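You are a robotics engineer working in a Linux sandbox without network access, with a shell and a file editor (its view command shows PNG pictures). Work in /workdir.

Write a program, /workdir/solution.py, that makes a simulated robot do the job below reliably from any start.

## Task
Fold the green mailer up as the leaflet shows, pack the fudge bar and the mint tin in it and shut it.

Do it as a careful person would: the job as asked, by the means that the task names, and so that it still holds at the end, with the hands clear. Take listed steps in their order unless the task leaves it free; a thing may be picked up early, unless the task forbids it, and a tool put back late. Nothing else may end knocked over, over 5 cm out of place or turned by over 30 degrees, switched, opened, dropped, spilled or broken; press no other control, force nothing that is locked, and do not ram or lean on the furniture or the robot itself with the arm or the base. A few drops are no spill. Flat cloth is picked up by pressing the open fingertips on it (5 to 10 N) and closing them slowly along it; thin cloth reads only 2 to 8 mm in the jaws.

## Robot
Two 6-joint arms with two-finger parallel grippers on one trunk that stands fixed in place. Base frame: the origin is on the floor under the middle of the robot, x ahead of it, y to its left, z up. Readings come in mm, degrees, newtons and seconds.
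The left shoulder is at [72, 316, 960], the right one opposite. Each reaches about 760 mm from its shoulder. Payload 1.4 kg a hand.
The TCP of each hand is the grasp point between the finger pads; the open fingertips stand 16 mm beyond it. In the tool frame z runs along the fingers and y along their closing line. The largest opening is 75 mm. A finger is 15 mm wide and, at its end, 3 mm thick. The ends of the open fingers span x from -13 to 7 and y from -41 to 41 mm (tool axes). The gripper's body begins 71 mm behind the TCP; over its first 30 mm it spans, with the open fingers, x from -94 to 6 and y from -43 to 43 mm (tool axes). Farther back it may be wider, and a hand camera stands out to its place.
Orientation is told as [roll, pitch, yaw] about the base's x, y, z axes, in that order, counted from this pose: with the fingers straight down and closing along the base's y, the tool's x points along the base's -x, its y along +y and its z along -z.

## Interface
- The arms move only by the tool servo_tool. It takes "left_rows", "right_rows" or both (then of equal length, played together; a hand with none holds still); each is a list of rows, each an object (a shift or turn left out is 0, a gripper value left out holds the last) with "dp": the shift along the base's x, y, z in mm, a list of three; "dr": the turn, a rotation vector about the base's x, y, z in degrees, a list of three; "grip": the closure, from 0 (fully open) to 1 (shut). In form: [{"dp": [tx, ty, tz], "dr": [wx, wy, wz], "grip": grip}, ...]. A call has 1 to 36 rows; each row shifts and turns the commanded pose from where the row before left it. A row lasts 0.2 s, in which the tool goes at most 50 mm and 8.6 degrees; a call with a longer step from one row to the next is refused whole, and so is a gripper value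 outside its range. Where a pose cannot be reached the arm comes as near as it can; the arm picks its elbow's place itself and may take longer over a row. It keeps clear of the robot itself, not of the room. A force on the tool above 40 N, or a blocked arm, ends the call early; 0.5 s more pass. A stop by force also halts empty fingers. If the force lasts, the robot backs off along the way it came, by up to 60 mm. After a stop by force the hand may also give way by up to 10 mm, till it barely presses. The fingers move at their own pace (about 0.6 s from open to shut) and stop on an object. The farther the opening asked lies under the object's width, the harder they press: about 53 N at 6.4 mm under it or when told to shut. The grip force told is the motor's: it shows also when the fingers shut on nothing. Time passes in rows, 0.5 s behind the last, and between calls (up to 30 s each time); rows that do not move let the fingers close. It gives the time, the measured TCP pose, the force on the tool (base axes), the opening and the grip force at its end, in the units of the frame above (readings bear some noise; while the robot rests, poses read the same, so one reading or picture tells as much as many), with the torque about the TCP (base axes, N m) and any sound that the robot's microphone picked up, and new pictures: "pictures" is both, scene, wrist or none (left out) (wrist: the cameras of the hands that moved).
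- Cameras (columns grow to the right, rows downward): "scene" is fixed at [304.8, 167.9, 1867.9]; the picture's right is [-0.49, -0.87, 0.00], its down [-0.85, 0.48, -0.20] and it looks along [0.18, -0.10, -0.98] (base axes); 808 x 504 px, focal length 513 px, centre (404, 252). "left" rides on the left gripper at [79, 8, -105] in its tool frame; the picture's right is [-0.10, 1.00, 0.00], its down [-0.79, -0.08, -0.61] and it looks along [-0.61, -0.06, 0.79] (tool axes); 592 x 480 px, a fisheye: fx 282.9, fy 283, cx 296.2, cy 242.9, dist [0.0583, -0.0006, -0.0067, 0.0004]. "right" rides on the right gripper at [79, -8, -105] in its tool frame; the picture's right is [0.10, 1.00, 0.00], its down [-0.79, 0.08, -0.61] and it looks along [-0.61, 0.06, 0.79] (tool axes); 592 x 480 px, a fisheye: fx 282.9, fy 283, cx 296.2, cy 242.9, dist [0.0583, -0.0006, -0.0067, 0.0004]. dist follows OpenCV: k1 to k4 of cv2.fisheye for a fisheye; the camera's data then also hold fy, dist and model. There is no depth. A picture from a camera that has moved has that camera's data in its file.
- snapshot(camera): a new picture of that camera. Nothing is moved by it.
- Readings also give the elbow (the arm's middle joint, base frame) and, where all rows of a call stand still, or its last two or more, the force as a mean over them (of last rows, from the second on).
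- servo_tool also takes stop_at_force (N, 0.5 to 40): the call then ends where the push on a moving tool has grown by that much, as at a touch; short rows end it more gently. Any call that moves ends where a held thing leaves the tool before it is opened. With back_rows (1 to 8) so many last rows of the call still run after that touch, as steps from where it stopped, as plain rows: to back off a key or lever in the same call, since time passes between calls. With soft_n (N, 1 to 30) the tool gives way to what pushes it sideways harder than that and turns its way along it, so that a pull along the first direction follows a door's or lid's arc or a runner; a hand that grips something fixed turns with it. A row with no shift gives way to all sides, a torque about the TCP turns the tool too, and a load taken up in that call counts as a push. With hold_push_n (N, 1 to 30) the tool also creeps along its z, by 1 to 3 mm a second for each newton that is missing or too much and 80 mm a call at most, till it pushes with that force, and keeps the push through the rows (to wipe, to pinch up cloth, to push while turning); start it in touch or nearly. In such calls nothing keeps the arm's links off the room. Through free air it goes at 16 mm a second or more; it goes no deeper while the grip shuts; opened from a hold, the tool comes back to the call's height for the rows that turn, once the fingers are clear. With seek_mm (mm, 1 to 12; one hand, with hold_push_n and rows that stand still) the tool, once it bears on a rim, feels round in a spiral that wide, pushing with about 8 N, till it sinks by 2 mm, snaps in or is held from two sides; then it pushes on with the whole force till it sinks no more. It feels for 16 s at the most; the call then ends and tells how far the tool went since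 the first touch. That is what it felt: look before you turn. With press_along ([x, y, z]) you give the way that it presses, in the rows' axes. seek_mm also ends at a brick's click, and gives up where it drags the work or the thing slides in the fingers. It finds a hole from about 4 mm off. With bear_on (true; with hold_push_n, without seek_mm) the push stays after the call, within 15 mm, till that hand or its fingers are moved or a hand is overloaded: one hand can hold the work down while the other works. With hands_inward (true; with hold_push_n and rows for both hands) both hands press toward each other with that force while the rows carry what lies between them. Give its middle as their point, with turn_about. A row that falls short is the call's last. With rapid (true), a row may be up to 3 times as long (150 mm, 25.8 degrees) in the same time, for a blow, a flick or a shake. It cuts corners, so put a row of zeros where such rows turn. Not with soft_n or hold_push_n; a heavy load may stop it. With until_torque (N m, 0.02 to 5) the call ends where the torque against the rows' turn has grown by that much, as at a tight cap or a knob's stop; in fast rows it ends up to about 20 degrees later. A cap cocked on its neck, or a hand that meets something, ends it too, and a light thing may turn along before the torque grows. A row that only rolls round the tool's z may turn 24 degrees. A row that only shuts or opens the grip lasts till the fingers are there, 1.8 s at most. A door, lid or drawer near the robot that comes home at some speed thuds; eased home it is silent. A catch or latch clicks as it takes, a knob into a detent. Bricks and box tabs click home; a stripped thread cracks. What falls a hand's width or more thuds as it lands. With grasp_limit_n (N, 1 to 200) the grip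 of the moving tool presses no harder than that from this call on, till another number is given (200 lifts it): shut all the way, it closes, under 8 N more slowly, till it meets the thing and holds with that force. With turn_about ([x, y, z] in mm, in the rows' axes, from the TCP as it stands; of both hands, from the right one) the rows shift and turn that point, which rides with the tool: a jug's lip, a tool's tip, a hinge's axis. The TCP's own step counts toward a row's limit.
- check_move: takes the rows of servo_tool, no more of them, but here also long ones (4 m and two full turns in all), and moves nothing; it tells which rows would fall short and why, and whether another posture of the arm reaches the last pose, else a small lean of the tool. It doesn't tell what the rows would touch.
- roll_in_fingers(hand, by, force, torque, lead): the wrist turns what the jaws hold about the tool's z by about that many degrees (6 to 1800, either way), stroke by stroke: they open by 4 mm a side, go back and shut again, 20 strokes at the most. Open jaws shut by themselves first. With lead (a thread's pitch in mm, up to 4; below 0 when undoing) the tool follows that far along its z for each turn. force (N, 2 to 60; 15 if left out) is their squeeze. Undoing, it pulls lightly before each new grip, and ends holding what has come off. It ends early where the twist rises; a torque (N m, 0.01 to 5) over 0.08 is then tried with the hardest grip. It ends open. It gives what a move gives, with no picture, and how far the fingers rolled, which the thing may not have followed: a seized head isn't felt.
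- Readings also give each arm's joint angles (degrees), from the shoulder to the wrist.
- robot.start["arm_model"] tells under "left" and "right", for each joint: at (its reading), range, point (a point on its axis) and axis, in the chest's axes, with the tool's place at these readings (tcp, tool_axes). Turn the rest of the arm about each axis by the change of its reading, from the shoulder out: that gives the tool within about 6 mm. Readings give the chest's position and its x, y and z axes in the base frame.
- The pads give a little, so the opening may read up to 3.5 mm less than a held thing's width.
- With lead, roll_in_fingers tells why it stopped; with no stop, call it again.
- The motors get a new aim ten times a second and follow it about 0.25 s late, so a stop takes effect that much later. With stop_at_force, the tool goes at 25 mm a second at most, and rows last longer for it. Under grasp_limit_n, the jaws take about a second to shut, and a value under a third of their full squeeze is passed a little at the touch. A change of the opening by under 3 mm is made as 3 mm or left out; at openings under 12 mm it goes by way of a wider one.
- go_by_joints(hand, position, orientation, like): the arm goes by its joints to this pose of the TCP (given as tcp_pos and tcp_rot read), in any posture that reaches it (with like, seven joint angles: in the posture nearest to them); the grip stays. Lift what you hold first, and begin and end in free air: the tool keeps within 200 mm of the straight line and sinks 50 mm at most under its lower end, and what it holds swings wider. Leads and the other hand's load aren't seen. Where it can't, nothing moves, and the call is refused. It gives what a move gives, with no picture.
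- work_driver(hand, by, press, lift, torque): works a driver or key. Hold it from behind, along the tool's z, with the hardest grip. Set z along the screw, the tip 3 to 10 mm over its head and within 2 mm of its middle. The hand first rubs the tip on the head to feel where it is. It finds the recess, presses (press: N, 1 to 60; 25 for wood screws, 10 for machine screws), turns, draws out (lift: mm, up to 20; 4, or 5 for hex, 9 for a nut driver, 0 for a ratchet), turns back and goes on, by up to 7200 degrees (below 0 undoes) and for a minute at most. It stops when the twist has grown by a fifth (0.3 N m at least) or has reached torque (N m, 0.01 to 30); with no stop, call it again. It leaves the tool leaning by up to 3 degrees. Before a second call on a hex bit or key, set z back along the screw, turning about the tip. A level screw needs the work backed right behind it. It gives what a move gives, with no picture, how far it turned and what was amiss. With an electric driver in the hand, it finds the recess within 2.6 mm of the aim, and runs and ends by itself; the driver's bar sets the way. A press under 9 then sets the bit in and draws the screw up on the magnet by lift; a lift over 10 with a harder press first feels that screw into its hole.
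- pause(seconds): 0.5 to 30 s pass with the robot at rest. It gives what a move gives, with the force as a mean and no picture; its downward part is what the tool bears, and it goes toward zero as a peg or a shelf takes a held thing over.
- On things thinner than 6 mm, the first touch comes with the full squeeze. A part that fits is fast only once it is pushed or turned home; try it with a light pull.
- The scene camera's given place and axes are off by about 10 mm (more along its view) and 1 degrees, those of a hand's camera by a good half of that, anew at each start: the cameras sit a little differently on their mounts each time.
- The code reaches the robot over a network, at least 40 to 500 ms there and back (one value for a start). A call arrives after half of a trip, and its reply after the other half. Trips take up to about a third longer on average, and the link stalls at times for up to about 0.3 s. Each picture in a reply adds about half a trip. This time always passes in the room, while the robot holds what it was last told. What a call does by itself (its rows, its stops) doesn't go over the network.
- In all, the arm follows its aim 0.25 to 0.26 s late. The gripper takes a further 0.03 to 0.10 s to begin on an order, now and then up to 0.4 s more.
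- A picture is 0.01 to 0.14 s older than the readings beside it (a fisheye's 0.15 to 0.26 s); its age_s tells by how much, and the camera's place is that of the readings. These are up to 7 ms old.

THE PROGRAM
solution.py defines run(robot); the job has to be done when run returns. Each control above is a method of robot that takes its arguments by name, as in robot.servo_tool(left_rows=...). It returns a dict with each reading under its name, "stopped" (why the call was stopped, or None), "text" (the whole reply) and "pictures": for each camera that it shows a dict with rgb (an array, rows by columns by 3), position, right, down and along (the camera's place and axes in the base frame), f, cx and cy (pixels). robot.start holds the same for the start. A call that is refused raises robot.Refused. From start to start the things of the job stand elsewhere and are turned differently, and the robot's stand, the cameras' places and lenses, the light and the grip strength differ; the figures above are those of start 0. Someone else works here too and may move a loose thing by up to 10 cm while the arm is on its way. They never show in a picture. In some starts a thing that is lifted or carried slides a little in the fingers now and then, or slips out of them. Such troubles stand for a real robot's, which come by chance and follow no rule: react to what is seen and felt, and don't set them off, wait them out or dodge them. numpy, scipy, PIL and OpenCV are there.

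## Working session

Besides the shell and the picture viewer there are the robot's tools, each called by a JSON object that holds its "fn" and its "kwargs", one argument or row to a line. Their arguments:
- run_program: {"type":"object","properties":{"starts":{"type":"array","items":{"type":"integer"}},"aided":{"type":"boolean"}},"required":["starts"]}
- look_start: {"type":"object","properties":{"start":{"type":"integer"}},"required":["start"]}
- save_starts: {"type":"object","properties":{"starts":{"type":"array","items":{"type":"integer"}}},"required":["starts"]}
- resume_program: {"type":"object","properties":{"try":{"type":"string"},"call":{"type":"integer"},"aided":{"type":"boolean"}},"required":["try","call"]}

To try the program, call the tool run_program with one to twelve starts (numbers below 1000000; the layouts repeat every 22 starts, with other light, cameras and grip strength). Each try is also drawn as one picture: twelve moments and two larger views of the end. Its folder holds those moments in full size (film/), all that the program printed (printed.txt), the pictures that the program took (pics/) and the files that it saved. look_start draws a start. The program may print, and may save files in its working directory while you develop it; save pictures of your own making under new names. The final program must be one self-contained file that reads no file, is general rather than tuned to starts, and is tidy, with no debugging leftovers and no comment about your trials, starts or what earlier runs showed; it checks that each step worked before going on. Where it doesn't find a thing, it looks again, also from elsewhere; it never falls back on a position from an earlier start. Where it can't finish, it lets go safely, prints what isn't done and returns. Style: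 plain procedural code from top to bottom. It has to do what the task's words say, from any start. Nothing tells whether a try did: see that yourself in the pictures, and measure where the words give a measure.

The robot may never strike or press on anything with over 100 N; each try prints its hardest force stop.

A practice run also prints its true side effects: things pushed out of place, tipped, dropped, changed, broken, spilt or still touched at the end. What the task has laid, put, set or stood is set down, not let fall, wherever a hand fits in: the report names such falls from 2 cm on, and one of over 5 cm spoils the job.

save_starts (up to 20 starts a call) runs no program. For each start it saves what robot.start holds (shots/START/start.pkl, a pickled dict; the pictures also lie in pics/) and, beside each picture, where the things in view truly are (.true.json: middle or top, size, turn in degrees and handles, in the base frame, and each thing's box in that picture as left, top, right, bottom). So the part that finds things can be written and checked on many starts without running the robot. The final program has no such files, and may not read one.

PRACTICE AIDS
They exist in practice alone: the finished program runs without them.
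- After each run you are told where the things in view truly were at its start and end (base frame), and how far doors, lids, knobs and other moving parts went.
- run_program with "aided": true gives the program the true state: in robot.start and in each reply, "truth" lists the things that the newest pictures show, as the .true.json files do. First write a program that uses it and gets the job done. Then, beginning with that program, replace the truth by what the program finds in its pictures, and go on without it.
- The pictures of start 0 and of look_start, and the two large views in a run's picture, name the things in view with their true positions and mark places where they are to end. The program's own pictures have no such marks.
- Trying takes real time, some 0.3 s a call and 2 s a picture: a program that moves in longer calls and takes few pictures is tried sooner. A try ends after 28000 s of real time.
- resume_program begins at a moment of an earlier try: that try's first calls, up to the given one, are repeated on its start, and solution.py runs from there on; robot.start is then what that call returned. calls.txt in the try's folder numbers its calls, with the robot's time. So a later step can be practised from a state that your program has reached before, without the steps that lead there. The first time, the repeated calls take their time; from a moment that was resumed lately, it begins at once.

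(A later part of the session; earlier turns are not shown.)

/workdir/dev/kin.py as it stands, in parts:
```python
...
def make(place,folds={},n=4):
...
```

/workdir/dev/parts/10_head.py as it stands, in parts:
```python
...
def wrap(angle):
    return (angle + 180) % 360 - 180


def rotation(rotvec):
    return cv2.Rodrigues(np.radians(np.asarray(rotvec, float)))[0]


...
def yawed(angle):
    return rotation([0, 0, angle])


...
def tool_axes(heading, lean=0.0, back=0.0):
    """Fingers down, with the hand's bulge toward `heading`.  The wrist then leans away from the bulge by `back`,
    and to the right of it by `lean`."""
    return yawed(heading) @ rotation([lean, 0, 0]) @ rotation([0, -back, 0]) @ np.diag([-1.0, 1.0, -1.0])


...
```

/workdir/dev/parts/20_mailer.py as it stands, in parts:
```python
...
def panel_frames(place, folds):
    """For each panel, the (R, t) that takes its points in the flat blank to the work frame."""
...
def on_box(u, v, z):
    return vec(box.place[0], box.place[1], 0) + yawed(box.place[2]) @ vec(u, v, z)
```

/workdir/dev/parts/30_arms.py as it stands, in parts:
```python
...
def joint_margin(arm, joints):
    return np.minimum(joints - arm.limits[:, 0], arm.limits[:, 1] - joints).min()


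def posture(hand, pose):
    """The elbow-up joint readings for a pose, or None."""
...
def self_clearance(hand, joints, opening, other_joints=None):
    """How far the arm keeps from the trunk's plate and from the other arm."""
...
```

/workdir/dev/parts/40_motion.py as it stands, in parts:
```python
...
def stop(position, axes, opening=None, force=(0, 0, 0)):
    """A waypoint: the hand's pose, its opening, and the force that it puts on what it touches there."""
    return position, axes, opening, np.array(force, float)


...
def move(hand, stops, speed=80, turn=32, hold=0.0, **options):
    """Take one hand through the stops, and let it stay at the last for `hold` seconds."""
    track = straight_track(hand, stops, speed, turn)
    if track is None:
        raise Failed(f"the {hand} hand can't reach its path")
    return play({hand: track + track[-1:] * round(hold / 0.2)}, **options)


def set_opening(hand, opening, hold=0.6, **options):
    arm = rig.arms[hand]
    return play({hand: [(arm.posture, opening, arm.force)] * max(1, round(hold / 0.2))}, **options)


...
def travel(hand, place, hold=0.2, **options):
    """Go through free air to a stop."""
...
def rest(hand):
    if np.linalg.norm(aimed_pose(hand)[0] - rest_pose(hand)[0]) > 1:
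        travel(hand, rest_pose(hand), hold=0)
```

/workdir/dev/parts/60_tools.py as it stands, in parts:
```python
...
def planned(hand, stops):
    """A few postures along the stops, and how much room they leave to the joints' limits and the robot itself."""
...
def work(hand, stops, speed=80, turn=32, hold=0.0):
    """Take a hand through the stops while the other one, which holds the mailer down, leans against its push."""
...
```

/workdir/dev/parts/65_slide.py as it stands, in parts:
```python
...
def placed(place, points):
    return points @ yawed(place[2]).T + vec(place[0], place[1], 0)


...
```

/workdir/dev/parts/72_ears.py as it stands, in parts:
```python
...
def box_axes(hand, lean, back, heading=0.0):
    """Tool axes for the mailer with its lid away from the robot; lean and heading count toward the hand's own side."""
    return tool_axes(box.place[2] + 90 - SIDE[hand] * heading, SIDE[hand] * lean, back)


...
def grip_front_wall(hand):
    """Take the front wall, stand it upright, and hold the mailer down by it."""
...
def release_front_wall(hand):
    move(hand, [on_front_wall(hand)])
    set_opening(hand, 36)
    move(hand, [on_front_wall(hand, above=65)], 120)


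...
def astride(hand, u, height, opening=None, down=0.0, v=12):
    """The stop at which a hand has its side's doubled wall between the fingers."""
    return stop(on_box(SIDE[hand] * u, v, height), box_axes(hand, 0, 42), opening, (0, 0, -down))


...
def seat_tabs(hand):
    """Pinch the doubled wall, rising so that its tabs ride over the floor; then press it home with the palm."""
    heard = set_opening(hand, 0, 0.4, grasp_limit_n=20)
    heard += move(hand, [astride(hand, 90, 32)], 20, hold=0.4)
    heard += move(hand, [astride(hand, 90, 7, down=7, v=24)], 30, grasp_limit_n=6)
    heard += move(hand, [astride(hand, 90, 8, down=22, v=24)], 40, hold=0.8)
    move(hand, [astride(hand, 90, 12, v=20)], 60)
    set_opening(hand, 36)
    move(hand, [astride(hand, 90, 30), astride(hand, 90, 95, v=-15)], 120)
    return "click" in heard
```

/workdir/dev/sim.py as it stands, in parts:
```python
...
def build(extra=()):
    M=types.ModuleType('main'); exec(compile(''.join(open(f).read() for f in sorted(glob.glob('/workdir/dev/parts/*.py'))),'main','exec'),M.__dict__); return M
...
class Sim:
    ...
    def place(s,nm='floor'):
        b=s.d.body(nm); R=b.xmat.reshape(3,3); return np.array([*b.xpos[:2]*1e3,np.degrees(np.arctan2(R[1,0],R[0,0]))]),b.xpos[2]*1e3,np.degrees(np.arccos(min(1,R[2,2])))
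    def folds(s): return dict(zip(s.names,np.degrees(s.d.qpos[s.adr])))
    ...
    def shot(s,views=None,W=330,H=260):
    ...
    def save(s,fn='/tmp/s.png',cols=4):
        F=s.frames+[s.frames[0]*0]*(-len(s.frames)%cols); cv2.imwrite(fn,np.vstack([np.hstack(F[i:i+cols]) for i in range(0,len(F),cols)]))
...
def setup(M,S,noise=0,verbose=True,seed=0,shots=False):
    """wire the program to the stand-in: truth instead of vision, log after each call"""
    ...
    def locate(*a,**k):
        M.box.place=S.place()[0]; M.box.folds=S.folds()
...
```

```bash
cd /workdir; ls runs | tail -3
cat dev/parts/65_slide.py dev/parts/57_table.py; sed -n 120,200p dev/sim.py
```

```text
046_start4
047_start4
048_start4


# ---------------------------------------------------------------- laying the blank out

MIDDLE = vec(0, 55, 0)
PRESS_POINTS = [(s * u, v) for s in (-1, 1) for u, v in
                ((190, 0), (125, 0), (110, -88), (110, 88), (55, -88), (45, 250), (95, 185), (40, 175), (0, 0))]


def placed(place, points):
    return points @ yawed(place[2]).T + vec(place[0], place[1], 0)


def way_between(start, goal, steps):
    """Places on the way from start to goal at which the mailer keeps off the leaflet."""
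    rim = mailer_points((0, 0, 0), box.folds, "rim")
    places = []
    for share in np.linspace(0, 1, steps + 1):
        yaw = start[2] + share * wrap(goal[2] - start[2])
        middle = (1 - share) * placed(start, MIDDLE) + share * placed(goal, MIDDLE)
        place = vec(*(middle - yawed(yaw) @ MIDDLE)[:2], yaw)
        place[0] -= max(0, placed(place, rim)[:, 0].max() - rig.table.far + 20) * min(1, 5 * share)
        places.append(place)
    return places


def plan_stroke(way, force):
    """Two fingertips' stops that press on the flat blank, as far apart as can be, and take it along the way."""
    options = {hand: [] for hand in HANDS}
    for u, v in PRESS_POINTS:
        path = np.array([placed(place, vec(u, v, CARD)) for place in way])
        for hand in HANDS:
            axes = tool_axes(0, SIDE[hand] * 20)
            if path[:, 0].min() > rig.table.near + 15:
                stops = hold_stops(path[0], axes, force)
                stops += [stop(stops[1][0] + b - path[0], axes, 0, 0.6 * force * unit(b - a + 1e-6) - vec(0, 0, force))
                          for a, b in zip(path, path[1:])]
                track, room = planned(hand, stops[:3] + stops[4::4] + stops[-1:])
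                if room > 8:
                    options[hand].append((path[0], stops, track))
    pairs = [(left, right) for left in options["left"] for right in options["right"]]
    for left, right in sorted(pairs, key=lambda pair: -np.linalg.norm(pair[0][0] - pair[1][0])):
        if left[0][1] > right[0][1] + 60 and all(
                self_clearance("left", left[2][i * (len(left[2]) - 1) // 4][0], 0, right[2][i * (len(right[2]) - 1) // 4][0]) > 12
                for i in range(5)):
            return {"left": left[1], "right": right[1]}
    return None


def move_both(stops, speed=80, turn=32, hold=0.0):
    tracks = {hand: straight_track(hand, stops[hand], speed, turn) for hand in stops}
    if None in tracks.values():
        raise Failed("a hand can't reach its path")
    count = max(len(track) for track in tracks.values())
    return play({hand: [track[(i + 1) * len(track) // count - 1 if i >= count // len(track) else 0] for i in range(count)]
                 + track[-1:] * round(hold / 0.2) for hand, track in tracks.items()})


def slide_blank(goal, force=6, speed=90):
    """Slide and turn the flat blank to a place, stroke by stroke, under two fingertips."""
    for _ in range(10):
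        turn, distance = abs(wrap(goal[2] - box.place[2])), np.linalg.norm(placed(goal, MIDDLE) - placed(box.place, MIDDLE))
        if turn < 6 and distance < 22:
            return
        beyond = box.place + 1.25 * vec(*(goal - box.place)[:2], wrap(goal[2] - box.place[2]))
        way = way_between(box.place, beyond, int(turn / 3.5 + distance / 12) + 2)
        for count in (14, 10, 7, 4):
            stops = plan_stroke(way[:count + 1], force)
            if stops:
                break
        else:
            raise Failed("the hands can't reach the blank")
        for hand in HANDS:
            if self_clearance(hand, posture(hand, stops[hand][0]), 0) < 12:
                rest(OTHER[hand])
            travel(hand, stops[hand][0], hold=0)
        move_both({hand: stops[hand][1:3] for hand in HANDS}, 60)
        move_both({hand: stops[hand][3:] for hand in HANDS}, speed)
        move_both({hand: [stop(*pose_now(hand)), stop(pose_now(hand)[0] + vec(0, 0, 40), stops[hand][0][1])] for hand in HANDS}, 150)
        locate()
    raise Failed("the blank doesn't follow the fingers")
def map_table(views):
    """Find the table's near edge and ends, and the foot of the leaflet that stands at its back."""
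    xs, ys = np.arange(120, 850, 5), np.arange(-750, 751, 5)
    grid = np.stack([*np.meshgrid(xs, ys, indexing="ij"), np.zeros((len(xs), len(ys)))], axis=-1)
    votes = np.zeros((2, len(xs), len(ys)))
    for view in views:
        pixels, sight = project(view, grid), grid - view.camera[0]
        weight = sample(view.clear, pixels) * (sight[..., 2] / np.linalg.norm(sight, axis=-1)) ** 4
        votes += weight * [sample(view.colour["table"], pixels) > 1, sample(view.colour["mailer"], pixels) < 1]
    wood = votes[0] > 0.3 * votes[1] + 1e-3
    wood = cv2.morphologyEx(wood.astype(np.uint8), cv2.MORPH_OPEN, np.ones((5, 5))) > 0
    middle = np.abs(ys) < 450
    near = np.percentile(xs[wood[:, middle].argmax(axis=0)], 35)
    strip = wood[(xs > near + 20) & (xs < near + 220)].mean(axis=0) > 0.4
    behind = xs > near + 370
    blank = np.zeros(wood.shape, np.uint8)
    for rim, _, _ in mailer_faces(box.place, box.folds):
        cv2.fillPoly(blank, [((rim[:, 1::-1] - (ys[0], xs[0])) / 5).round().astype(np.int32)], 1)
    solid = ~wood & (cv2.dilate(blank, np.ones((5, 5))) == 0)
    solid = cv2.morphologyEx(solid.astype(np.uint8), cv2.MORPH_OPEN, np.ones((5, 25))) > 0
    rows = np.flatnonzero(behind & solid[:, np.abs(ys) < 380].any(axis=1))
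    far = xs[rows[0]] if len(rows) else near + 430
    rig.table = SimpleNamespace(near=near, far=far, right=ys[strip].min(), left=ys[strip].max())
    rig.fixtures = np.mgrid[far:far + 1, -450:451:25, 20:321:25].reshape(3, -1).T.astype(float)



def setup(M,S,noise=0,verbose=True,seed=0,shots=False):
    """wire the program to the stand-in: truth instead of vision, log after each call"""
    rng=np.random.default_rng(seed); M.rig.robot=S; M.rig.reply=S.start; M.rig.arms={h:M.load_arm(h) for h in M.HANDS}; M.rig.fixtures=np.zeros((0,3)); M.rig.items={}
    for a in M.rig.arms.values(): a.shift=rng.normal(0,noise,3)*[1,1,.7]
    def locate(*a,**k):
        M.box.place=S.place()[0]; M.box.folds=S.folds()
    M.locate=locate; locate(); play=M.play
    def logged(tracks,**k):
        S.touch={}; S.peak*=0; before=S.folds(); r=play(tracks,**k); fr=sys._getframe(1)
        while fr.f_code.co_name in('move','travel','set_opening','rest','work','hold_down','let_up','move_both','swing','bear_down'): fr=fr.f_back
        p,z,tl=S.place(); F=S.folds()
        if verbose: print('%.0f %s:%d'%(S.t,fr.f_code.co_name,fr.f_lineno),*['%s e%s w%.0f'%(h[0],','.join('%.0f'%x for x in (M.pose_now(h)[0]-M.aimed_pose(h)[0])@M.yawed(p[2])),M.width_now(h)) for h in tracks],'box%.0f,%.0f,%.0f'%tuple(p)+('/z%.0f,t%.0f'%(z,tl) if tl>1 or z>1 else ''),
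            *[f'{short(n)}={F[n]:.0f}'+(f'^{pk:.0f}' if pk>max(F[n],before[n])+3 else '') for n,pk in zip(S.names,S.peak) if abs(F[n]-before[n])>1.5 or pk>before[n]+4],'|',*[f'{k_}:{v:.0f}' for k_,v in S.touch.items() if v>.3],S.sound,'GUARD%.0f'%S.guard if S.guard<4 else '')
        if shots: S.shot()
        return r
    M.play=logged
```

```bash
cd /workdir/runs/048_start4; python3 -c "
import cv2,numpy as np
a=[cv2.imread(f) for f in ('end_left.png','end_right.png')]; s=cv2.imread('end_scene.png'); s=cv2.resize(s[100:420,200:670],(1184,806),interpolation=cv2.INTER_CUBIC)
cv2.imwrite('/tmp/m.png',np.vstack([np.hstack(a),s]))"
```

```text
(no output)
```

View /tmp/m.png

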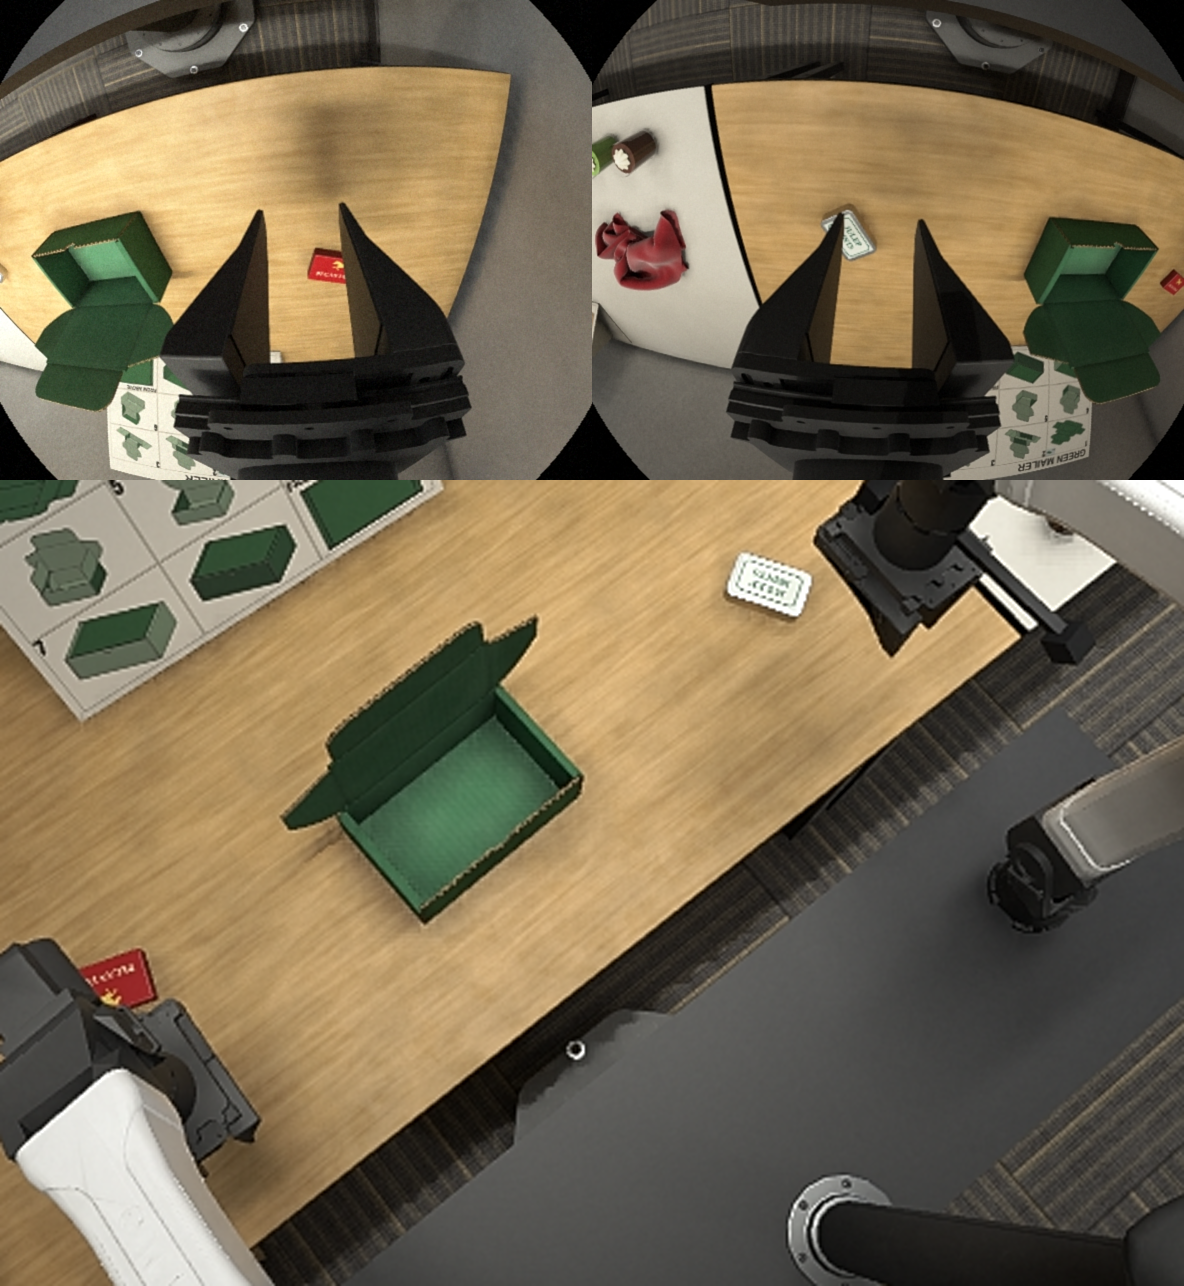

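```bash
cd /workdir
cat > /tmp/k.py <<'E'
import sys; sys.path.insert(0,'/workdir/dev')
from kin import *
np.set_printoptions(precision=0,suppress=True,linewidth=200)
M=make((410,0,-90),{'front':90,'back':90})
print(M.rig.arms['right'].limits.T)
hand='right'; arm=M.rig.arms[hand]
def side_axes(turn,tilt,flare):  # closing along v at turn 0; wrist tilted to own side by tilt; turned forward about u by turn
    return M.rotation(M.yawed(M.box.place[2])[:,0]*turn)@M.box_axes(hand,0,tilt*flare,-90*flare)
for X in(385,420):
  M.box.place[0]=X
  for flare in(1,-1):
    for tilt in(30,45,60,70,80,90):
        row=[]
        for T in(0,30,60,90,110,125):
            R,t=M.panel_frames(M.box.place,{**M.box.folds,'tuck':T})['tuck']
            p=R@M.vec(40,229.4+22,1.5)+t; j=M.posture(hand,(p,side_axes(T,tilt,flare)))
            row.append('   --   ' if j is None else 'j%2.0f/g%3.0f'%(M.joint_margin(arm,j),min(99,M.self_clearance(hand,j,0))))
        w=[]
        for u,v in((125,105),(110,60),(50,55)):
            j=M.posture(hand,(M.on_box(u,v,118),side_axes(0,tilt,flare))); w.append('--' if j is None else '%2.0f'%M.joint_margin(arm,j))
        c=[]
        for v,z,turn in((70,185,-15),(40,160,-25),(0,115,-15),(-20,85,10)):
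            j=M.posture(hand,(M.on_box(10,v,z),side_axes(turn,tilt,flare))); c.append('--' if j is None else '%2.0f'%M.joint_margin(arm,j))
        print(X,flare,tilt,*row,'| wing',*w,'| claw',*c)
E
python3 /tmp/k.py
```

```text
[[-148.  -88.    2.  -88.    2. -118.]
 [ 173.  118.  175.   88.  178.  118.]]
385 1 30 j26/g 99 j59/g 99 j33/g 99    --       --       --    | wing 33 40 43 | claw -- -- 31 60
385 1 45 j40/g 99 j54/g 99 j27/g 99    --       --       --    | wing 39 45 47 | claw 19 16 43 48
385 1 60 j33/g 99 j43/g 99 j26/g 99    --       --       --    | wing 28 29 32 | claw 29 26 30 40
385 1 70 j23/g 99 j31/g 99 j28/g 99    --       --       --    | wing 18 19 22 | claw 21 18 23 32
385 1 80 j14/g 99 j20/g 99 j23/g 99    --       --       --    | wing  8  8 13 | claw 14 13 17 23
385 1 90 j10/g 99 j11/g 99 j 6/g 99    --       --       --    | wing -- --  6 | claw 13 14 -- --
385 -1 30 j 6/g 99 j 7/g 99 j14/g 99    --       --       --    | wing 21 18  8 | claw  4  4 -- --
385 -1 45 j 8/g 99 j10/g 99 j17/g 99    --       --       --    | wing 25 22  9 | claw  3  3 -- --
385 -1 60 j 5/g 99 j 9/g 99 j18/g 99    --       --       --    | wing 28 25  8 | claw -- -- -- --
385 -1 70    --    j 6/g 99 j16/g 99 j 1/g 99    --       --    | wing 18 18  2 | claw -- -- -- --
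385 -1 80    --       --    j12/g 99 j 7/g 99    --       --    | wing  8  8 -- | claw -- -- -- --
385 -1 90    --       --       --    j 9/g 99 j 9/g 99 j 9/g 99 | wing -- -- -- | claw -- -- -- --
420 1 30 j19/g 99 j57/g 99 j38/g 99    --       --       --    | wing 25 35 37 | claw -- -- 24 67
420 1 45 j34/g 99 j54/g 99 j34/g 99    --       --       --    | wing 33 43 46 | claw -- -- 42 55
420 1 60 j32/g 99 j41/g 99 j33/g 99    --       --       --    | wing 28 29 31 | claw 28 25 29 40
420 1 70 j22/g 99 j29/g 99 j35/g 99    --       --       --    | wing 18 19 22 | claw 20 18 22 30
420 1 80 j14/g 99 j18/g 99 j22/g 99    --       --       --    | wing  8  8 13 | claw 13 12 16 22
420 1 90 j 9/g 99 j 9/g 99 j10/g 99 j 4/g 99    --       --    | wing -- --  7 | claw 12 12  6 --
420 -1 30 j 8/g 99 j 9/g 99 j16/g 99    --       --       --    | wing 22 19  9 | claw -- --  2 --
420 -1 45 j 9/g 99 j11/g 99 j18/g 99    --       --       --    | wing 25 22 11 | claw  5  5  1 --
420 -1 60 j 7/g 99 j11/g 99 j18/g 99 j 2/g 99    --       --    | wing 28 25  9 | claw -- -- -- --
420 -1 70    --    j 7/g 99 j17/g 99 j 7/g 99    --       --    | wing 18 18  4 | claw -- -- -- --
420 -1 80    --       --    j13/g 99 j13/g 99    --       --    | wing  8  8 -- | claw -- -- -- --
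420 -1 90    --       --       --    j 8/g 99 j 8/g 99 j 8/g 99 | wing -- -- -- | claw -- -- -- --
```

```bash
cd /workdir; python3 - <<'E'
s=open('dev/parts/72_ears.py').read()
s=s.replace('''    heard += move(hand, [astride(hand, 90, 7, down=7, v=24)], 30, grasp_limit_n=6)
''','''    set_opening(hand, 20, 0.4)
    move(hand, [astride(hand, 90, 28)])
    heard += set_opening(hand, 0, 1.6, grasp_limit_n=6)
    heard += move(hand, [astride(hand, 90, 7, down=7, v=24)], 30)
''')
open('dev/parts/72_ears.py','w').write(s)
E
cat > dev/parts/75_items.py <<'E'
# ---------------------------------------------------------------- the fudge bar and the mint tin

SQUEEZE = {"fudge bar": 4.5, "mint tin": 8}


def on_item(place, back, height=0.0, opening=None):
    """The stop at which a hand has an item between its fingers, with the hand's bulge along the item."""
    return stop(placed(place, vec(back / 12, 0, 4 + back / 12 + height)), tool_axes(place[2], 0, back), opening)


def carry_stops(start, goal, back, over_wall):
    """Low over the table from start to goal; over the side wall and down if the goal is in the mailer."""
    floor = CARD if over_wall else 0
    way = [(start, 16)]
    if over_wall:
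        beside = vec(*on_box(np.sign((start[:2] - goal[:2]) @ yawed(box.place[2])[:2, 0]) * 165, 0, 0)[:2], goal[2])
        way += [(beside, 16), (beside, 82), (goal, 82)]
    return [on_item(place, back, height) for place, height in way + [(goal, 16 + floor), (goal, floor)]]


def plan_carry(name, goal, backs, over_wall):
    """The hand, the item's place as that hand takes it, and the tilt with which it can be carried to the goal."""
    place, options = rig.items[name], []
    for hand in HANDS:
        for back in backs:
            for turn in (0, 180):
                start = vec(*place[:2], wrap(place[2] + turn))
                stops = [on_item(start, back, 50, 70), on_item(start, back)] + carry_stops(start, goal, back, over_wall)
                options.append((planned(hand, stops)[1], hand, turn, back))
    room, *choice = max(options)
    return choice if room > 10 else None


def carry(name, goal, choice, over_wall):
    hand, turn, back = choice
    start = rig.items[name] + vec(0, 0, turn)
    travel(hand, on_item(start, back, 50, 70))
    move(hand, [on_item(start, back)], 60, hold=0.2)
    set_opening(hand, 0, 2, grasp_limit_n=SQUEEZE[name])
    stops = carry_stops(start, goal, back, over_wall)
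    move(hand, stops[:-2], 130, 40)
    move(hand, stops[-2:-1], 70, hold=0.2)
    move(hand, [stop(*stops[-1][:3], (0, 0, -2))], 30, hold=0.2)
    set_opening(hand, 55)
    move(hand, [on_item(goal, back, 95 if over_wall else 50)], 80)
    rig.items[name] = goal
    rest(hand)


def pack(name):
    goal = vec(*on_box(-32 if name == "fudge bar" else 32, 6, 0)[:2], box.place[2] + 90)
    carry(name, goal, plan_carry(name, goal, [35], True), True)


E
cat > dev/parts/78_lid.py <<'E'
# ---------------------------------------------------------------- the wings, the tuck and the lid

def from_side(hand, tilt, turn=0.0):
    """Tool axes with the jaws closing along v, the wrist tilted to the hand's own side and turned toward the front."""
    return rotation(yawed(box.place[2])[:, 0] * turn) @ box_axes(hand, 0, tilt, -90)


def front_finger(hand, point, axes, opening, force=(0, 0, 0)):
    """The stop at which the fingertip on the front's side is at the point."""
    return stop(point + SIDE[hand] * axes[:, 1] * -opening / 2, axes, opening, force)


def on_panel(name, point, folds):
    """Where a point of the flat blank is with these folds, and the way that its panel's inside faces."""
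    turn, origin = panel_frames(box.place, {**box.folds, **folds})[name]
    return turn @ vec(*point) + origin, turn[:, 2]


def fold_wing(hand):
    """Sweep a wing round with one finger and pinch it flat to the lid, so that it stays at over a right angle."""
    name, s = hand + " wing", SIDE[hand]
    axes = from_side(hand, 62, box.folds["back"] + box.folds["lid"] - 90)

    def sweeping(angle, force, radius=42, gap=3):
        point, inward = on_panel(name, (s * (WING_U + radius), LID_V + 60, -gap), {name: angle})
        return front_finger(hand, point, axes, 62, force * inward)

    def astride_lid(u, opening):
        return stop(on_panel("lid", (s * u, LID_V + 60, 3), {})[0], axes, opening)

    travel(hand, sweeping(0, 0, 85, 25))
    move(hand, [sweeping(0, 0, 42, 22)], 100)
    work(hand, [sweeping(a, 3, gap=6 - a / 30) for a in (0, 25, 50, 75, 100, 120, 140)], 80)
    move(hand, [astride_lid(44, 30)], 50, grasp_limit_n=14)
    set_opening(hand, 0, 4)
    set_opening(hand, 72)
    move(hand, [astride_lid(150, 72)], 100)
    box.folds[name] = 100


def crease_tuck(hand):
    """Take the tuck by its edge and bend it forward, pressing the mailer down through the lid."""
    s, lean = SIDE[hand], box.folds["back"] + box.folds["lid"] - 90

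    def gripping(angle, opening=None, down=0.0, away=0.0):
        axes = from_side(hand, 52, lean + angle)
        point, _ = on_panel("tuck", (s * 10, TUCK_V + 20, 1.5), {"tuck": angle})
        return stop(point - away * axes[:, 2], axes, opening, (0, 0, -down))

    travel(hand, gripping(0, 50, away=90))
    move(hand, [gripping(0)], hold=0.2)
    set_opening(hand, 0, 1.2, grasp_limit_n=25)
    move(hand, [gripping(a, down=6) for a in (0, 25, 50, 72 - lean)], 60, hold=3)
    move(hand, [gripping(45)])
    set_opening(hand, 40)
    move(hand, [gripping(45, away=90)], 100)
    box.folds["tuck"] = 42


def shut_lid(hand):
    """Bend the tuck down with one finger, take it and the lid between the jaws, lead it in, and press the lid home."""
    s, start = SIDE[hand], box.folds["lid"]

    def clawing(lid, tuck, opening, down=0.0, gap=2):
        point, _ = on_panel("tuck", (s * 15, TUCK_V + 34, -gap), {"lid": lid, "tuck": tuck})
        return front_finger(hand, point, from_side(hand, 55, max(-15, lid - 45)), opening, (0, 0, -down))

    def pressing(lid, down):
        axes = from_side(hand, 55)
        point, _ = on_panel("lid", (s * 15, TUCK_V - 42, -4), {"lid": lid})
        return stop(point + s * axes[:, 1] * 70 / 2, axes, 70, (0, 0, -down))

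    travel(hand, clawing(start, box.folds["tuck"], 70, gap=35))
    for tuck, down in ((box.folds["tuck"], 2), (65, 5), (85, 7), (105, 8)):
        move(hand, [clawing(start + 3, tuck, 70, down)], 60)
    for lid in (18, 32):
        move(hand, [clawing(lid, 108, 62, 7)], 60)
    move(hand, [clawing(36, 110, 50, 6)], 60, grasp_limit_n=13)
    set_opening(hand, 0, 1.2)
    for lid in (48, 58, 66, 73):
        move(hand, [stop(*clawing(lid, 110, 48, 4)[:2], None, (0, 0, -4))], 50)
    move(hand, [pressing(77, 4)], 40)
    heard = move(hand, [pressing(90, 12)], 30, hold=1)
    return heard


E
cat > /tmp/s.py <<'E'
import sys; sys.path.insert(0,'/workdir/dev')
from sim import *
M=build()
F={'front':90,'back':90,**{f'{h} {n}':90 for h in('left','right') for n in('front ear','back ear','outer','top','inner')}}
S=Sim(M,4,(420,0,-90),F,{'fudge bar':[496,361,72],'mint tin':[425,-365,31]},mu=.65); setup(M,S,shots=False); S.views=[(-50,25,700,0,0,110)]
M.rig.items={'fudge bar':M.vec(496,361,72),'mint tin':M.vec(425,-365,31)}
for h in M.HANDS: M.rest(h)
for n in M.ITEMS: M.pack(n); print(S.place(n))
M.locate(); M.grip_front_wall('left'); M.fold_wing('right'); M.rest('right'); M.release_front_wall('left'); M.rest('left'); M.locate()
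M.grip_front_wall('right'); M.fold_wing('left'); M.rest('left'); M.release_front_wall('right'); M.rest('right'); M.locate()
M.crease_tuck('right'); M.locate(); S.film=(S.t,999,10); S.inner=True
try: M.shut_lid('right')
finally: S.shot(); S.save('/tmp/s.png',5)
E
time python3 /tmp/s.py
```

```text
2 <module>:7 l e1,1,-0 w75 box420,0,-90 |  
3 <module>:7 r e-1,0,-1 w75 box420,0,-90 |  
6 carry:1198 l e-1,-2,-1 w70 box420,0,-90 |  
8 carry:1199 l e-1,1,1 w70 box420,0,-90 |  
11 carry:1200 l e-1,1,1 w48 box420,0,-90 | lf-1_0>fb:2 lf-1_1>fb:1 lf+1_0>fb:9 lf+1_1>fb:7  
15 carry:1202 l e0,-2,-1 w48 box420,0,-90 | lf-1_0>fb:2 lf+1_0>fb:3 lf+1_1>fb:1  
17 carry:1203 l e0,-1,-1 w48 box420,0,-90 | lf-1_0>fb:1 lf+1_0>fb:1  
18 carry:1204 l e-1,-2,1 w48 box421,-0,-90 | lf-1_0>fb:4 lf+1_0>fb:4 lf+1_1>fb:1  
19 carry:1205 l e-1,-3,-3 w55 box420,-0,-90 | lf-1_0>fb:4 lf+1_0>fb:3 lf+1_1>fb:2 lf+1_4>lt:0 lf+1_4>li:3  
21 carry:1206 l e1,-1,-1 w55 box419,2,-90 | lf+1_4>li:1 lf+1_4>lt:1  
24 carry:1208 l e-0,0,-0 w55 box419,2,-90 |  
(array([421.57072765,  35.22371486,  -0.74060289]), np.float64(11.99629585319201), np.float64(0.0003792687025198978))
26 carry:1198 r e-0,1,1 w70 box419,2,-90 |  
28 carry:1199 r e-0,1,1 w70 box419,2,-90 |  
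31 carry:1200 r e-1,1,1 w48 box419,2,-90 | rf-1_0>mt:8 rf-1_1>mt:10 rf+1_0>mt:6 rf+1_1>mt:2  
35 carry:1202 r e-0,-2,-1 w48 box419,2,-90 | rf-1_0>mt:4 rf-1_1>mt:1 rf+1_0>mt:4 rf+1_1>mt:2  
37 carry:1203 r e-0,-1,-1 w48 box419,2,-90 | rf-1_0>mt:4 rf+1_0>mt:4  
38 carry:1204 r e1,-2,1 w48 box419,2,-90 | rf-1_0>mt:9 rf+1_0>mt:6  
39 carry:1205 r e-0,-2,-0 w55 box419,2,-90 | rf-1_0>mt:4 rf+1_0>mt:4 rf-1_4>rt:3  
41 carry:1206 r e-1,-1,-1 w55 box418,-0,-90 | rf-1_4>rt:2  
44 carry:1208 r e0,0,-0 w55 box418,-0,-90 |  
(array([421.53576768, -35.12782429,   0.77069417]), np.float64(11.995524560184416), np.float64(0.00038430057999475103))
48 grip_front_wall:1077 l e1,0,2 w40 box418,-0,-90 |  
49 grip_front_wall:1078 l e1,-0,1 w40 box418,-0,-90 |  
51 grip_front_wall:1079 l e1,-0,1 w3 box418,-0,-90 | lf-1_0>F:2 lf-1_1>F:2 lf-1_2>F:2 lf-1_3>F:2 lf+1_0>F:2 lf+1_1>F:2 lf+1_2>F:2 lf+1_3>F:2  
52 grip_front_wall:1080 l e1,-0,1 w3 box418,-0,-90 | lf-1_0>F:2 lf-1_1>F:3 lf-1_2>F:2 lf-1_3>F:1 lf+1_0>F:2 lf+1_1>F:2 lf+1_2>F:2 lf+1_3>F:1  
56 fold_wing:1246 r e2,-1,-1 w62 box418,0,-90 | lf-1_0>F:2 lf-1_1>F:3 lf-1_2>F:2 lf-1_3>F:1 lf+1_0>F:2 lf+1_1>F:2 lf+1_2>F:2 lf+1_3>F:1  
57 fold_wing:1247 r e-1,-0,-1 w62 box418,0,-90 | lf-1_0>F:2 lf-1_1>F:3 lf-1_2>F:2 lf-1_3>F:1 lf+1_0>F:2 lf+1_1>F:2 lf+1_2>F:2 lf+1_3>F:1  
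60 fold_wing:1248 r e33,26,7 w62 l e-3,1,-0 w3 box419,4,-89 L=7^12 rw=19 | lf-1_0>F:5 lf-1_1>F:4 lf-1_2>F:5 lf-1_3>F:6 lf+1_0>F:7 lf+1_1>F:4 lf+1_2>F:4 lf+1_3>F:3 rf+1_0>rw:12 llink3_48>T:3 rf+1_2>rw:4 rf+1_0>L:13  
61 fold_wing:1249 r e10,15,15 w30 box419,5,-89 L=12 rw=11 | lf-1_0>F:2 lf-1_1>F:3 lf-1_2>F:4 lf-1_3>F:4 lf+1_0>F:6 lf+1_1>F:4 lf+1_2>F:3 rf+1_0>L:11 rf+1_2>rw:9 rf+1_3>rw:11  
66 fold_wing:1250 r e3,8,9 w-1 box419,5,-89 L=9 rw=9 | lf-1_0>F:3 lf-1_1>F:3 lf-1_2>F:4 lf-1_3>F:4 lf+1_0>F:5 lf+1_1>F:4 lf+1_2>F:3 rf+1_2>rw:28 rf+1_3>rw:45 lf+1_3>F:2 rf+1_4>rw:2  
67 fold_wing:1251 r e7,25,12 w71 box415,2,-91/z1,t1 L=13 T=-7 rw=17 | lf-1_0>F:7 lf-1_1>F:8 lf-1_2>F:4 lf-1_3>F:2 lf+1_0>F:3 lf+1_1>F:4 lf+1_2>F:5 lf+1_3>F:6 rf+1_4>rw:2 rf+1_3>rw:4 llink3_48>T:4 rf+1_2>rw:3 rf+1_1>L:2  
69 fold_wing:1252 r e1,0,1 w72 box411,-3,-92 L=0 T=0 rw=4 | lf-1_0>F:10 lf-1_1>F:18 lf-1_2>F:5 lf-1_3>F:2 lf+1_0>F:4 lf+1_1>F:6 lf+1_2>F:8 lf+1_3>F:11 rf+1_1>L:6 llink3_48>T:6 rf+1_2>rw:5 rf+1_3>rw:4 rf+1_0>L:8 rf+1_0>rw:6  
72 <module>:9 r e-1,1,0 w72 box411,-3,-92 | lf-1_0>F:5 lf-1_1>F:5 lf-1_2>F:3 lf-1_3>F:2 lf+1_0>F:3 lf+1_1>F:3 lf+1_2>F:4 lf+1_3>F:5  
73 release_front_wall:1085 l e1,-4,-1 w3 box413,-1,-91 | lf-1_0>F:7 lf-1_1>F:4 lf-1_2>F:4 lf-1_3>F:6 lf+1_0>F:3 lf+1_1>F:3 lf+1_2>F:4 lf+1_3>F:4  
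75 release_front_wall:1086 l e0,-3,-1 w36 box413,-1,-91 | lf-1_0>F:2 lf-1_1>F:3 lf-1_2>F:2 lf-1_3>F:0 lf+1_0>F:2 lf+1_1>F:2 lf+1_2>F:2 lf+1_3>F:2  
76 release_front_wall:1087 l e1,-1,-0 w36 box413,-1,-91 |  
79 <module>:9 l e0,-1,-1 w36 box413,-1,-91 |  
83 grip_front_wall:1077 r e1,-3,-3 w40 box413,-1,-91 |  
84 grip_front_wall:1078 r e-1,-0,1 w40 box413,-1,-91 |  
86 grip_front_wall:1079 r e-1,-0,1 w3 box413,-1,-91 | rf-1_0>F:2 rf-1_1>F:2 rf+1_0>F:2 rf+1_1>F:2 rf+1_2>F:2 rf+1_3>F:2 rf-1_2>F:2 rf-1_3>F:2  
87 grip_front_wall:1080 r e-1,-0,1 w3 box413,-1,-91 | rf-1_0>F:2 rf-1_1>F:3 rf-1_2>F:2 rf-1_3>F:1 rf+1_0>F:2 rf+1_1>F:2 rf+1_2>F:1 rf+1_3>F:1  
91 fold_wing:1246 l e-2,-1,-1 w62 box413,-1,-91 | rf-1_0>F:2 rf-1_1>F:3 rf-1_2>F:2 rf-1_3>F:1 rf+1_0>F:2 rf+1_1>F:2 rf+1_2>F:1 rf+1_3>F:1  
92 fold_wing:1247 l e1,-0,-1 w62 box413,-1,-91 | rf-1_0>F:2 rf-1_1>F:2 rf-1_2>F:2 rf-1_3>F:1 rf+1_0>F:2 rf+1_1>F:2 rf+1_2>F:1 rf+1_3>F:1  
95 fold_wing:1248 l e-13,22,13 w62 r e3,0,-0 w3 box414,-5,-91 L=12 lw=18 | rf-1_0>F:6 rf-1_1>F:4 rf-1_2>F:3 rf-1_3>F:3 rf+1_0>F:4 rf+1_1>F:4 rf+1_2>F:4 rf+1_3>F:5 lf-1_0>lw:9 rlink3_48>T:2 lf-1_2>lw:6 lf-1_0>L:13  
96 fold_wing:1249 l e-9,15,16 w30 box414,-5,-91 lw=10 | rf-1_0>F:4 rf-1_1>F:3 rf-1_2>F:1 rf-1_3>F:0 rf+1_0>F:1 rf+1_1>F:2 rf+1_2>F:2 rf+1_3>F:2 rlink3_48>T:0 lf-1_2>lw:18 lf-1_3>lw:20  
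101 fold_wing:1250 l e-3,8,9 w-1 box413,-5,-91 L=9 | rf-1_0>F:3 rf-1_1>F:2 rf-1_2>F:1 rf+1_0>F:1 rf+1_1>F:2 rf+1_2>F:2 rf+1_3>F:2 lf-1_2>lw:7 lf-1_3>lw:9 rf-1_3>F:1 lf-1_4>lw:2  
102 fold_wing:1251 l e-7,25,12 w71 box410,-3,-89 L=14 T=-7 lw=16 | rf-1_0>F:3 rf-1_1>F:4 rf-1_2>F:5 rf-1_3>F:6 rf+1_0>F:7 rf+1_1>F:7 rf+1_2>F:4 rf+1_3>F:2 lf-1_4>lw:5 rlink3_48>T:3 lf-1_3>lw:3 lf-1_2>lw:3 lf-1_1>L:1  
104 fold_wing:1252 l e-1,0,1 w72 box406,2,-89 L=0 T=-0 lw=3 | rf-1_0>F:3 rf-1_1>F:6 rf-1_2>F:8 rf-1_3>F:10 rf+1_0>F:11 rf+1_1>F:17 rf+1_2>F:5 rf+1_3>F:2 lf-1_1>L:7 rlink3_48>T:7 lf-1_2>lw:15 lf-1_3>lw:4 lf-1_4>lw:13 lf-1_0>L:9 lf-1_0>lw:7  
107 <module>:10 l e1,1,0 w72 box406,2,-89 | rf-1_0>F:3 rf-1_1>F:3 rf-1_2>F:4 rf-1_3>F:5 rf+1_0>F:5 rf+1_1>F:5 rf+1_2>F:3 rf+1_3>F:2  
108 release_front_wall:1085 r e-2,-5,-1 w3 box408,1,-90 | rf-1_0>F:4 rf-1_1>F:3 rf-1_2>F:3 rf-1_3>F:3 rf+1_0>F:4 rf+1_1>F:4 rf+1_2>F:3 rf+1_3>F:3  
110 release_front_wall:1086 r e-0,-3,-1 w36 box408,1,-90 | rf-1_0>F:2 rf-1_1>F:2 rf-1_2>F:2 rf-1_3>F:1 rf+1_0>F:2 rf+1_1>F:2 rf+1_2>F:2 rf+1_3>F:1  
111 release_front_wall:1087 r e-1,-1,-0 w36 box408,1,-90 |  
114 <module>:10 r e-0,-1,-1 w36 box408,1,-90 |  
117 crease_tuck:1265 r e0,-1,1 w50 box408,1,-90 |  
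119 crease_tuck:1266 r e-0,-0,2 w50 box408,1,-90 |  
121 crease_tuck:1267 r e-0,-0,2 w3 box408,1,-90 | rf-1_0>T:1 rf-1_1>T:2 rf-1_2>T:2 rf-1_3>T:1 rf+1_0>T:2 rf+1_1>T:2 rf+1_2>T:1 rf+1_3>T:1 rf+1_4>T:1 rf-1_4>T:1  
128 crease_tuck:1268 r e-0,-2,0 w3 box409,1,-90 B=87 L=5 T=69 | rf-1_0>T:4 rf-1_1>T:3 rf-1_2>T:3 rf-1_3>T:2 rf-1_4>T:2 rf+1_0>T:3 rf+1_1>T:3 rf+1_2>T:3 rf+1_3>T:3 rf+1_4>T:2  
129 crease_tuck:1269 r e-0,-1,1 w3 box409,1,-90 B=90 L=1 T=45 | rf-1_0>T:2 rf-1_1>T:2 rf-1_2>T:2 rf-1_3>T:1 rf-1_4>T:1 rf+1_0>T:2 rf+1_1>T:2 rf+1_2>T:1 rf+1_3>T:1 rf+1_4>T:1  
130 crease_tuck:1270 r e-0,-1,1 w40 box409,1,-90 T=41 | rf-1_0>T:1 rf-1_1>T:2 rf-1_2>T:2 rf-1_3>T:1 rf-1_4>T:0 rf+1_0>T:2 rf+1_1>T:2 rf+1_2>T:1 rf+1_3>T:1 rf+1_4>T:1  
132 crease_tuck:1271 r e-1,1,1 w40 box409,1,-90 |  
135 shut_lid:1288 r e-1,-1,-4 w70 box409,1,-90 |  
136 shut_lid:1290 r e3,1,-6 w70 box409,1,-90 L=6 T=45 | rf+1_0>T:1  
137 shut_lid:1290 r e3,-1,-3 w70 box409,1,-90 L=10 T=55 | B~lt:0 B~rt:0 rf+1_0>T:5  
138 shut_lid:1290 r e2,-4,3 w71 box409,1,-90 L=13 T=62 | B~lt:0 B~rt:0 rf+1_0>T:9  
139 shut_lid:1290 r e2,-7,10 w71 box409,1,-90 T=72 | B~lt:0 B~rt:0 rf+1_0>T:12  
140 shut_lid:1292 r e-3,-16,0 w63 box414,3,-90 L=37 T=65^77 | floor~fb:1 floor~mt:1 rf+1_0>T:13  
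141 shut_lid:1292 r e-2,-11,-9 w62 box424,3,-90 L=55 T=56 lw=-1 rw=-0 rt=92 | floor~fb:1 B~lt:1 B~rt:1 rf+1_0>T:8 floor~mt:0 lt~lw:15 rt~rw:16 li~lfe:0 ri~rfe:0 li~lbe:0 ri~rbe:0  
142 shut_lid:1293 r e-1,-6,-5 w50 box427,3,-90 L=58 T=53^61 lw=-2 rw=-2 | floor~fb:0 li~lfe:1 ri~rfe:1 B~lt:2 B~rt:2 rf+1_0>T:7 lt~lw:22 rt~rw:22 li~lbe:1 ri~rbe:1 rf-1_0>L:5  
144 shut_lid:1294 r e-2,-8,-1 w-1 box436,4,-89 L=63 T=43^58 lw=-6 rw=-6 | floor~fb:1 floor~mt:1 li~lfe:1 ri~rfe:1 B~lt:2 B~rt:2 rf+1_0>T:8 lt~lw:34 rt~rw:34 li~lbe:1 ri~rbe:1 rf-1_0>L:23 rf+1_0>L:26  
145 shut_lid:1296 r e-3,0,5 w-1 box438,5,-89 L=67 lw=-11^0 rw=-11^0 | li~lfe:1 ri~rfe:1 B~lt:1 B~rt:1 rf-1_0>L:5 rf+1_0>L:4 lt~lw:38 rt~rw:38 li~lbe:1 ri~rbe:1  
146 shut_lid:1296 r e-3,1,4 w-1 box438,5,-89 L=75 lw=-18^0 rw=-18^0 | lo~lfe:1 li~lfe:9 ro~rfe:1 ri~rfe:9 B~lt:1 B~rt:1 rf-1_0>L:6 rf+1_0>L:2 lt~lw:42 rt~rw:42 lo~lbe:1 li~lbe:10 ro~rbe:1 ri~rbe:10  
147 shut_lid:1296 r e-3,2,6 w-1 box438,5,-89 L=79 lw=-23^0 rw=-23^0 | lo~lfe:1 li~lfe:14 ro~rfe:1 ri~rfe:15 B~lt:1 B~rt:1 rf-1_0>L:6 lt~lw:41 rt~rw:42 lo~lbe:1 li~lbe:16 ro~rbe:1 ri~rbe:17  
148 shut_lid:1296 r e-3,1,6 w-1 box438,5,-89 L=85 lw=-28^0 rw=-28^0 | lo~lfe:1 li~lfe:14 ro~rfe:1 ri~rfe:13 B~lt:1 B~rt:1 rf-1_0>L:5 lt~lw:41 rt~rw:40 lo~lbe:1 li~lbe:16 ro~rbe:1 ri~rbe:14  
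149 shut_lid:1297 r e-1,-11,-4 w70 box455,6,-88 L=80 T=51 lw=-25^0 rw=-25^0 | floor~fb:0 floor~mt:1 lo~lfe:1 li~lfe:12 ro~rfe:1 ri~rfe:9 B~lt:3 B~rt:3 rf-1_0>L:4 lt~lw:34 rt~rw:36 lo~lbe:1 li~lbe:14 ro~rbe:1 ri~rbe:10 rf-1_0>T:8  
152 shut_lid:1298 r e17,-25,-37 w70 box480,10,-81 L=61^85 T=52^64 lw=-12^0 rw=-12^0 | floor~fb:1 floor~mt:1 lo~lfe:1 li~lfe:8 ro~rfe:1 ri~rfe:6 B~lt:2 B~rt:2 rf-1_0>T:5 lt~lw:30 rt~rw:29 lo~lbe:1 li~lbe:10 ro~rbe:1 ri~rbe:7 rf-1_1>T:2 rf-1_2>T:2 rf-1_3>T:3 rf-1_4>T:1  
real	0m25.674s
user	0m24.593s
sys	0m0.187s
```

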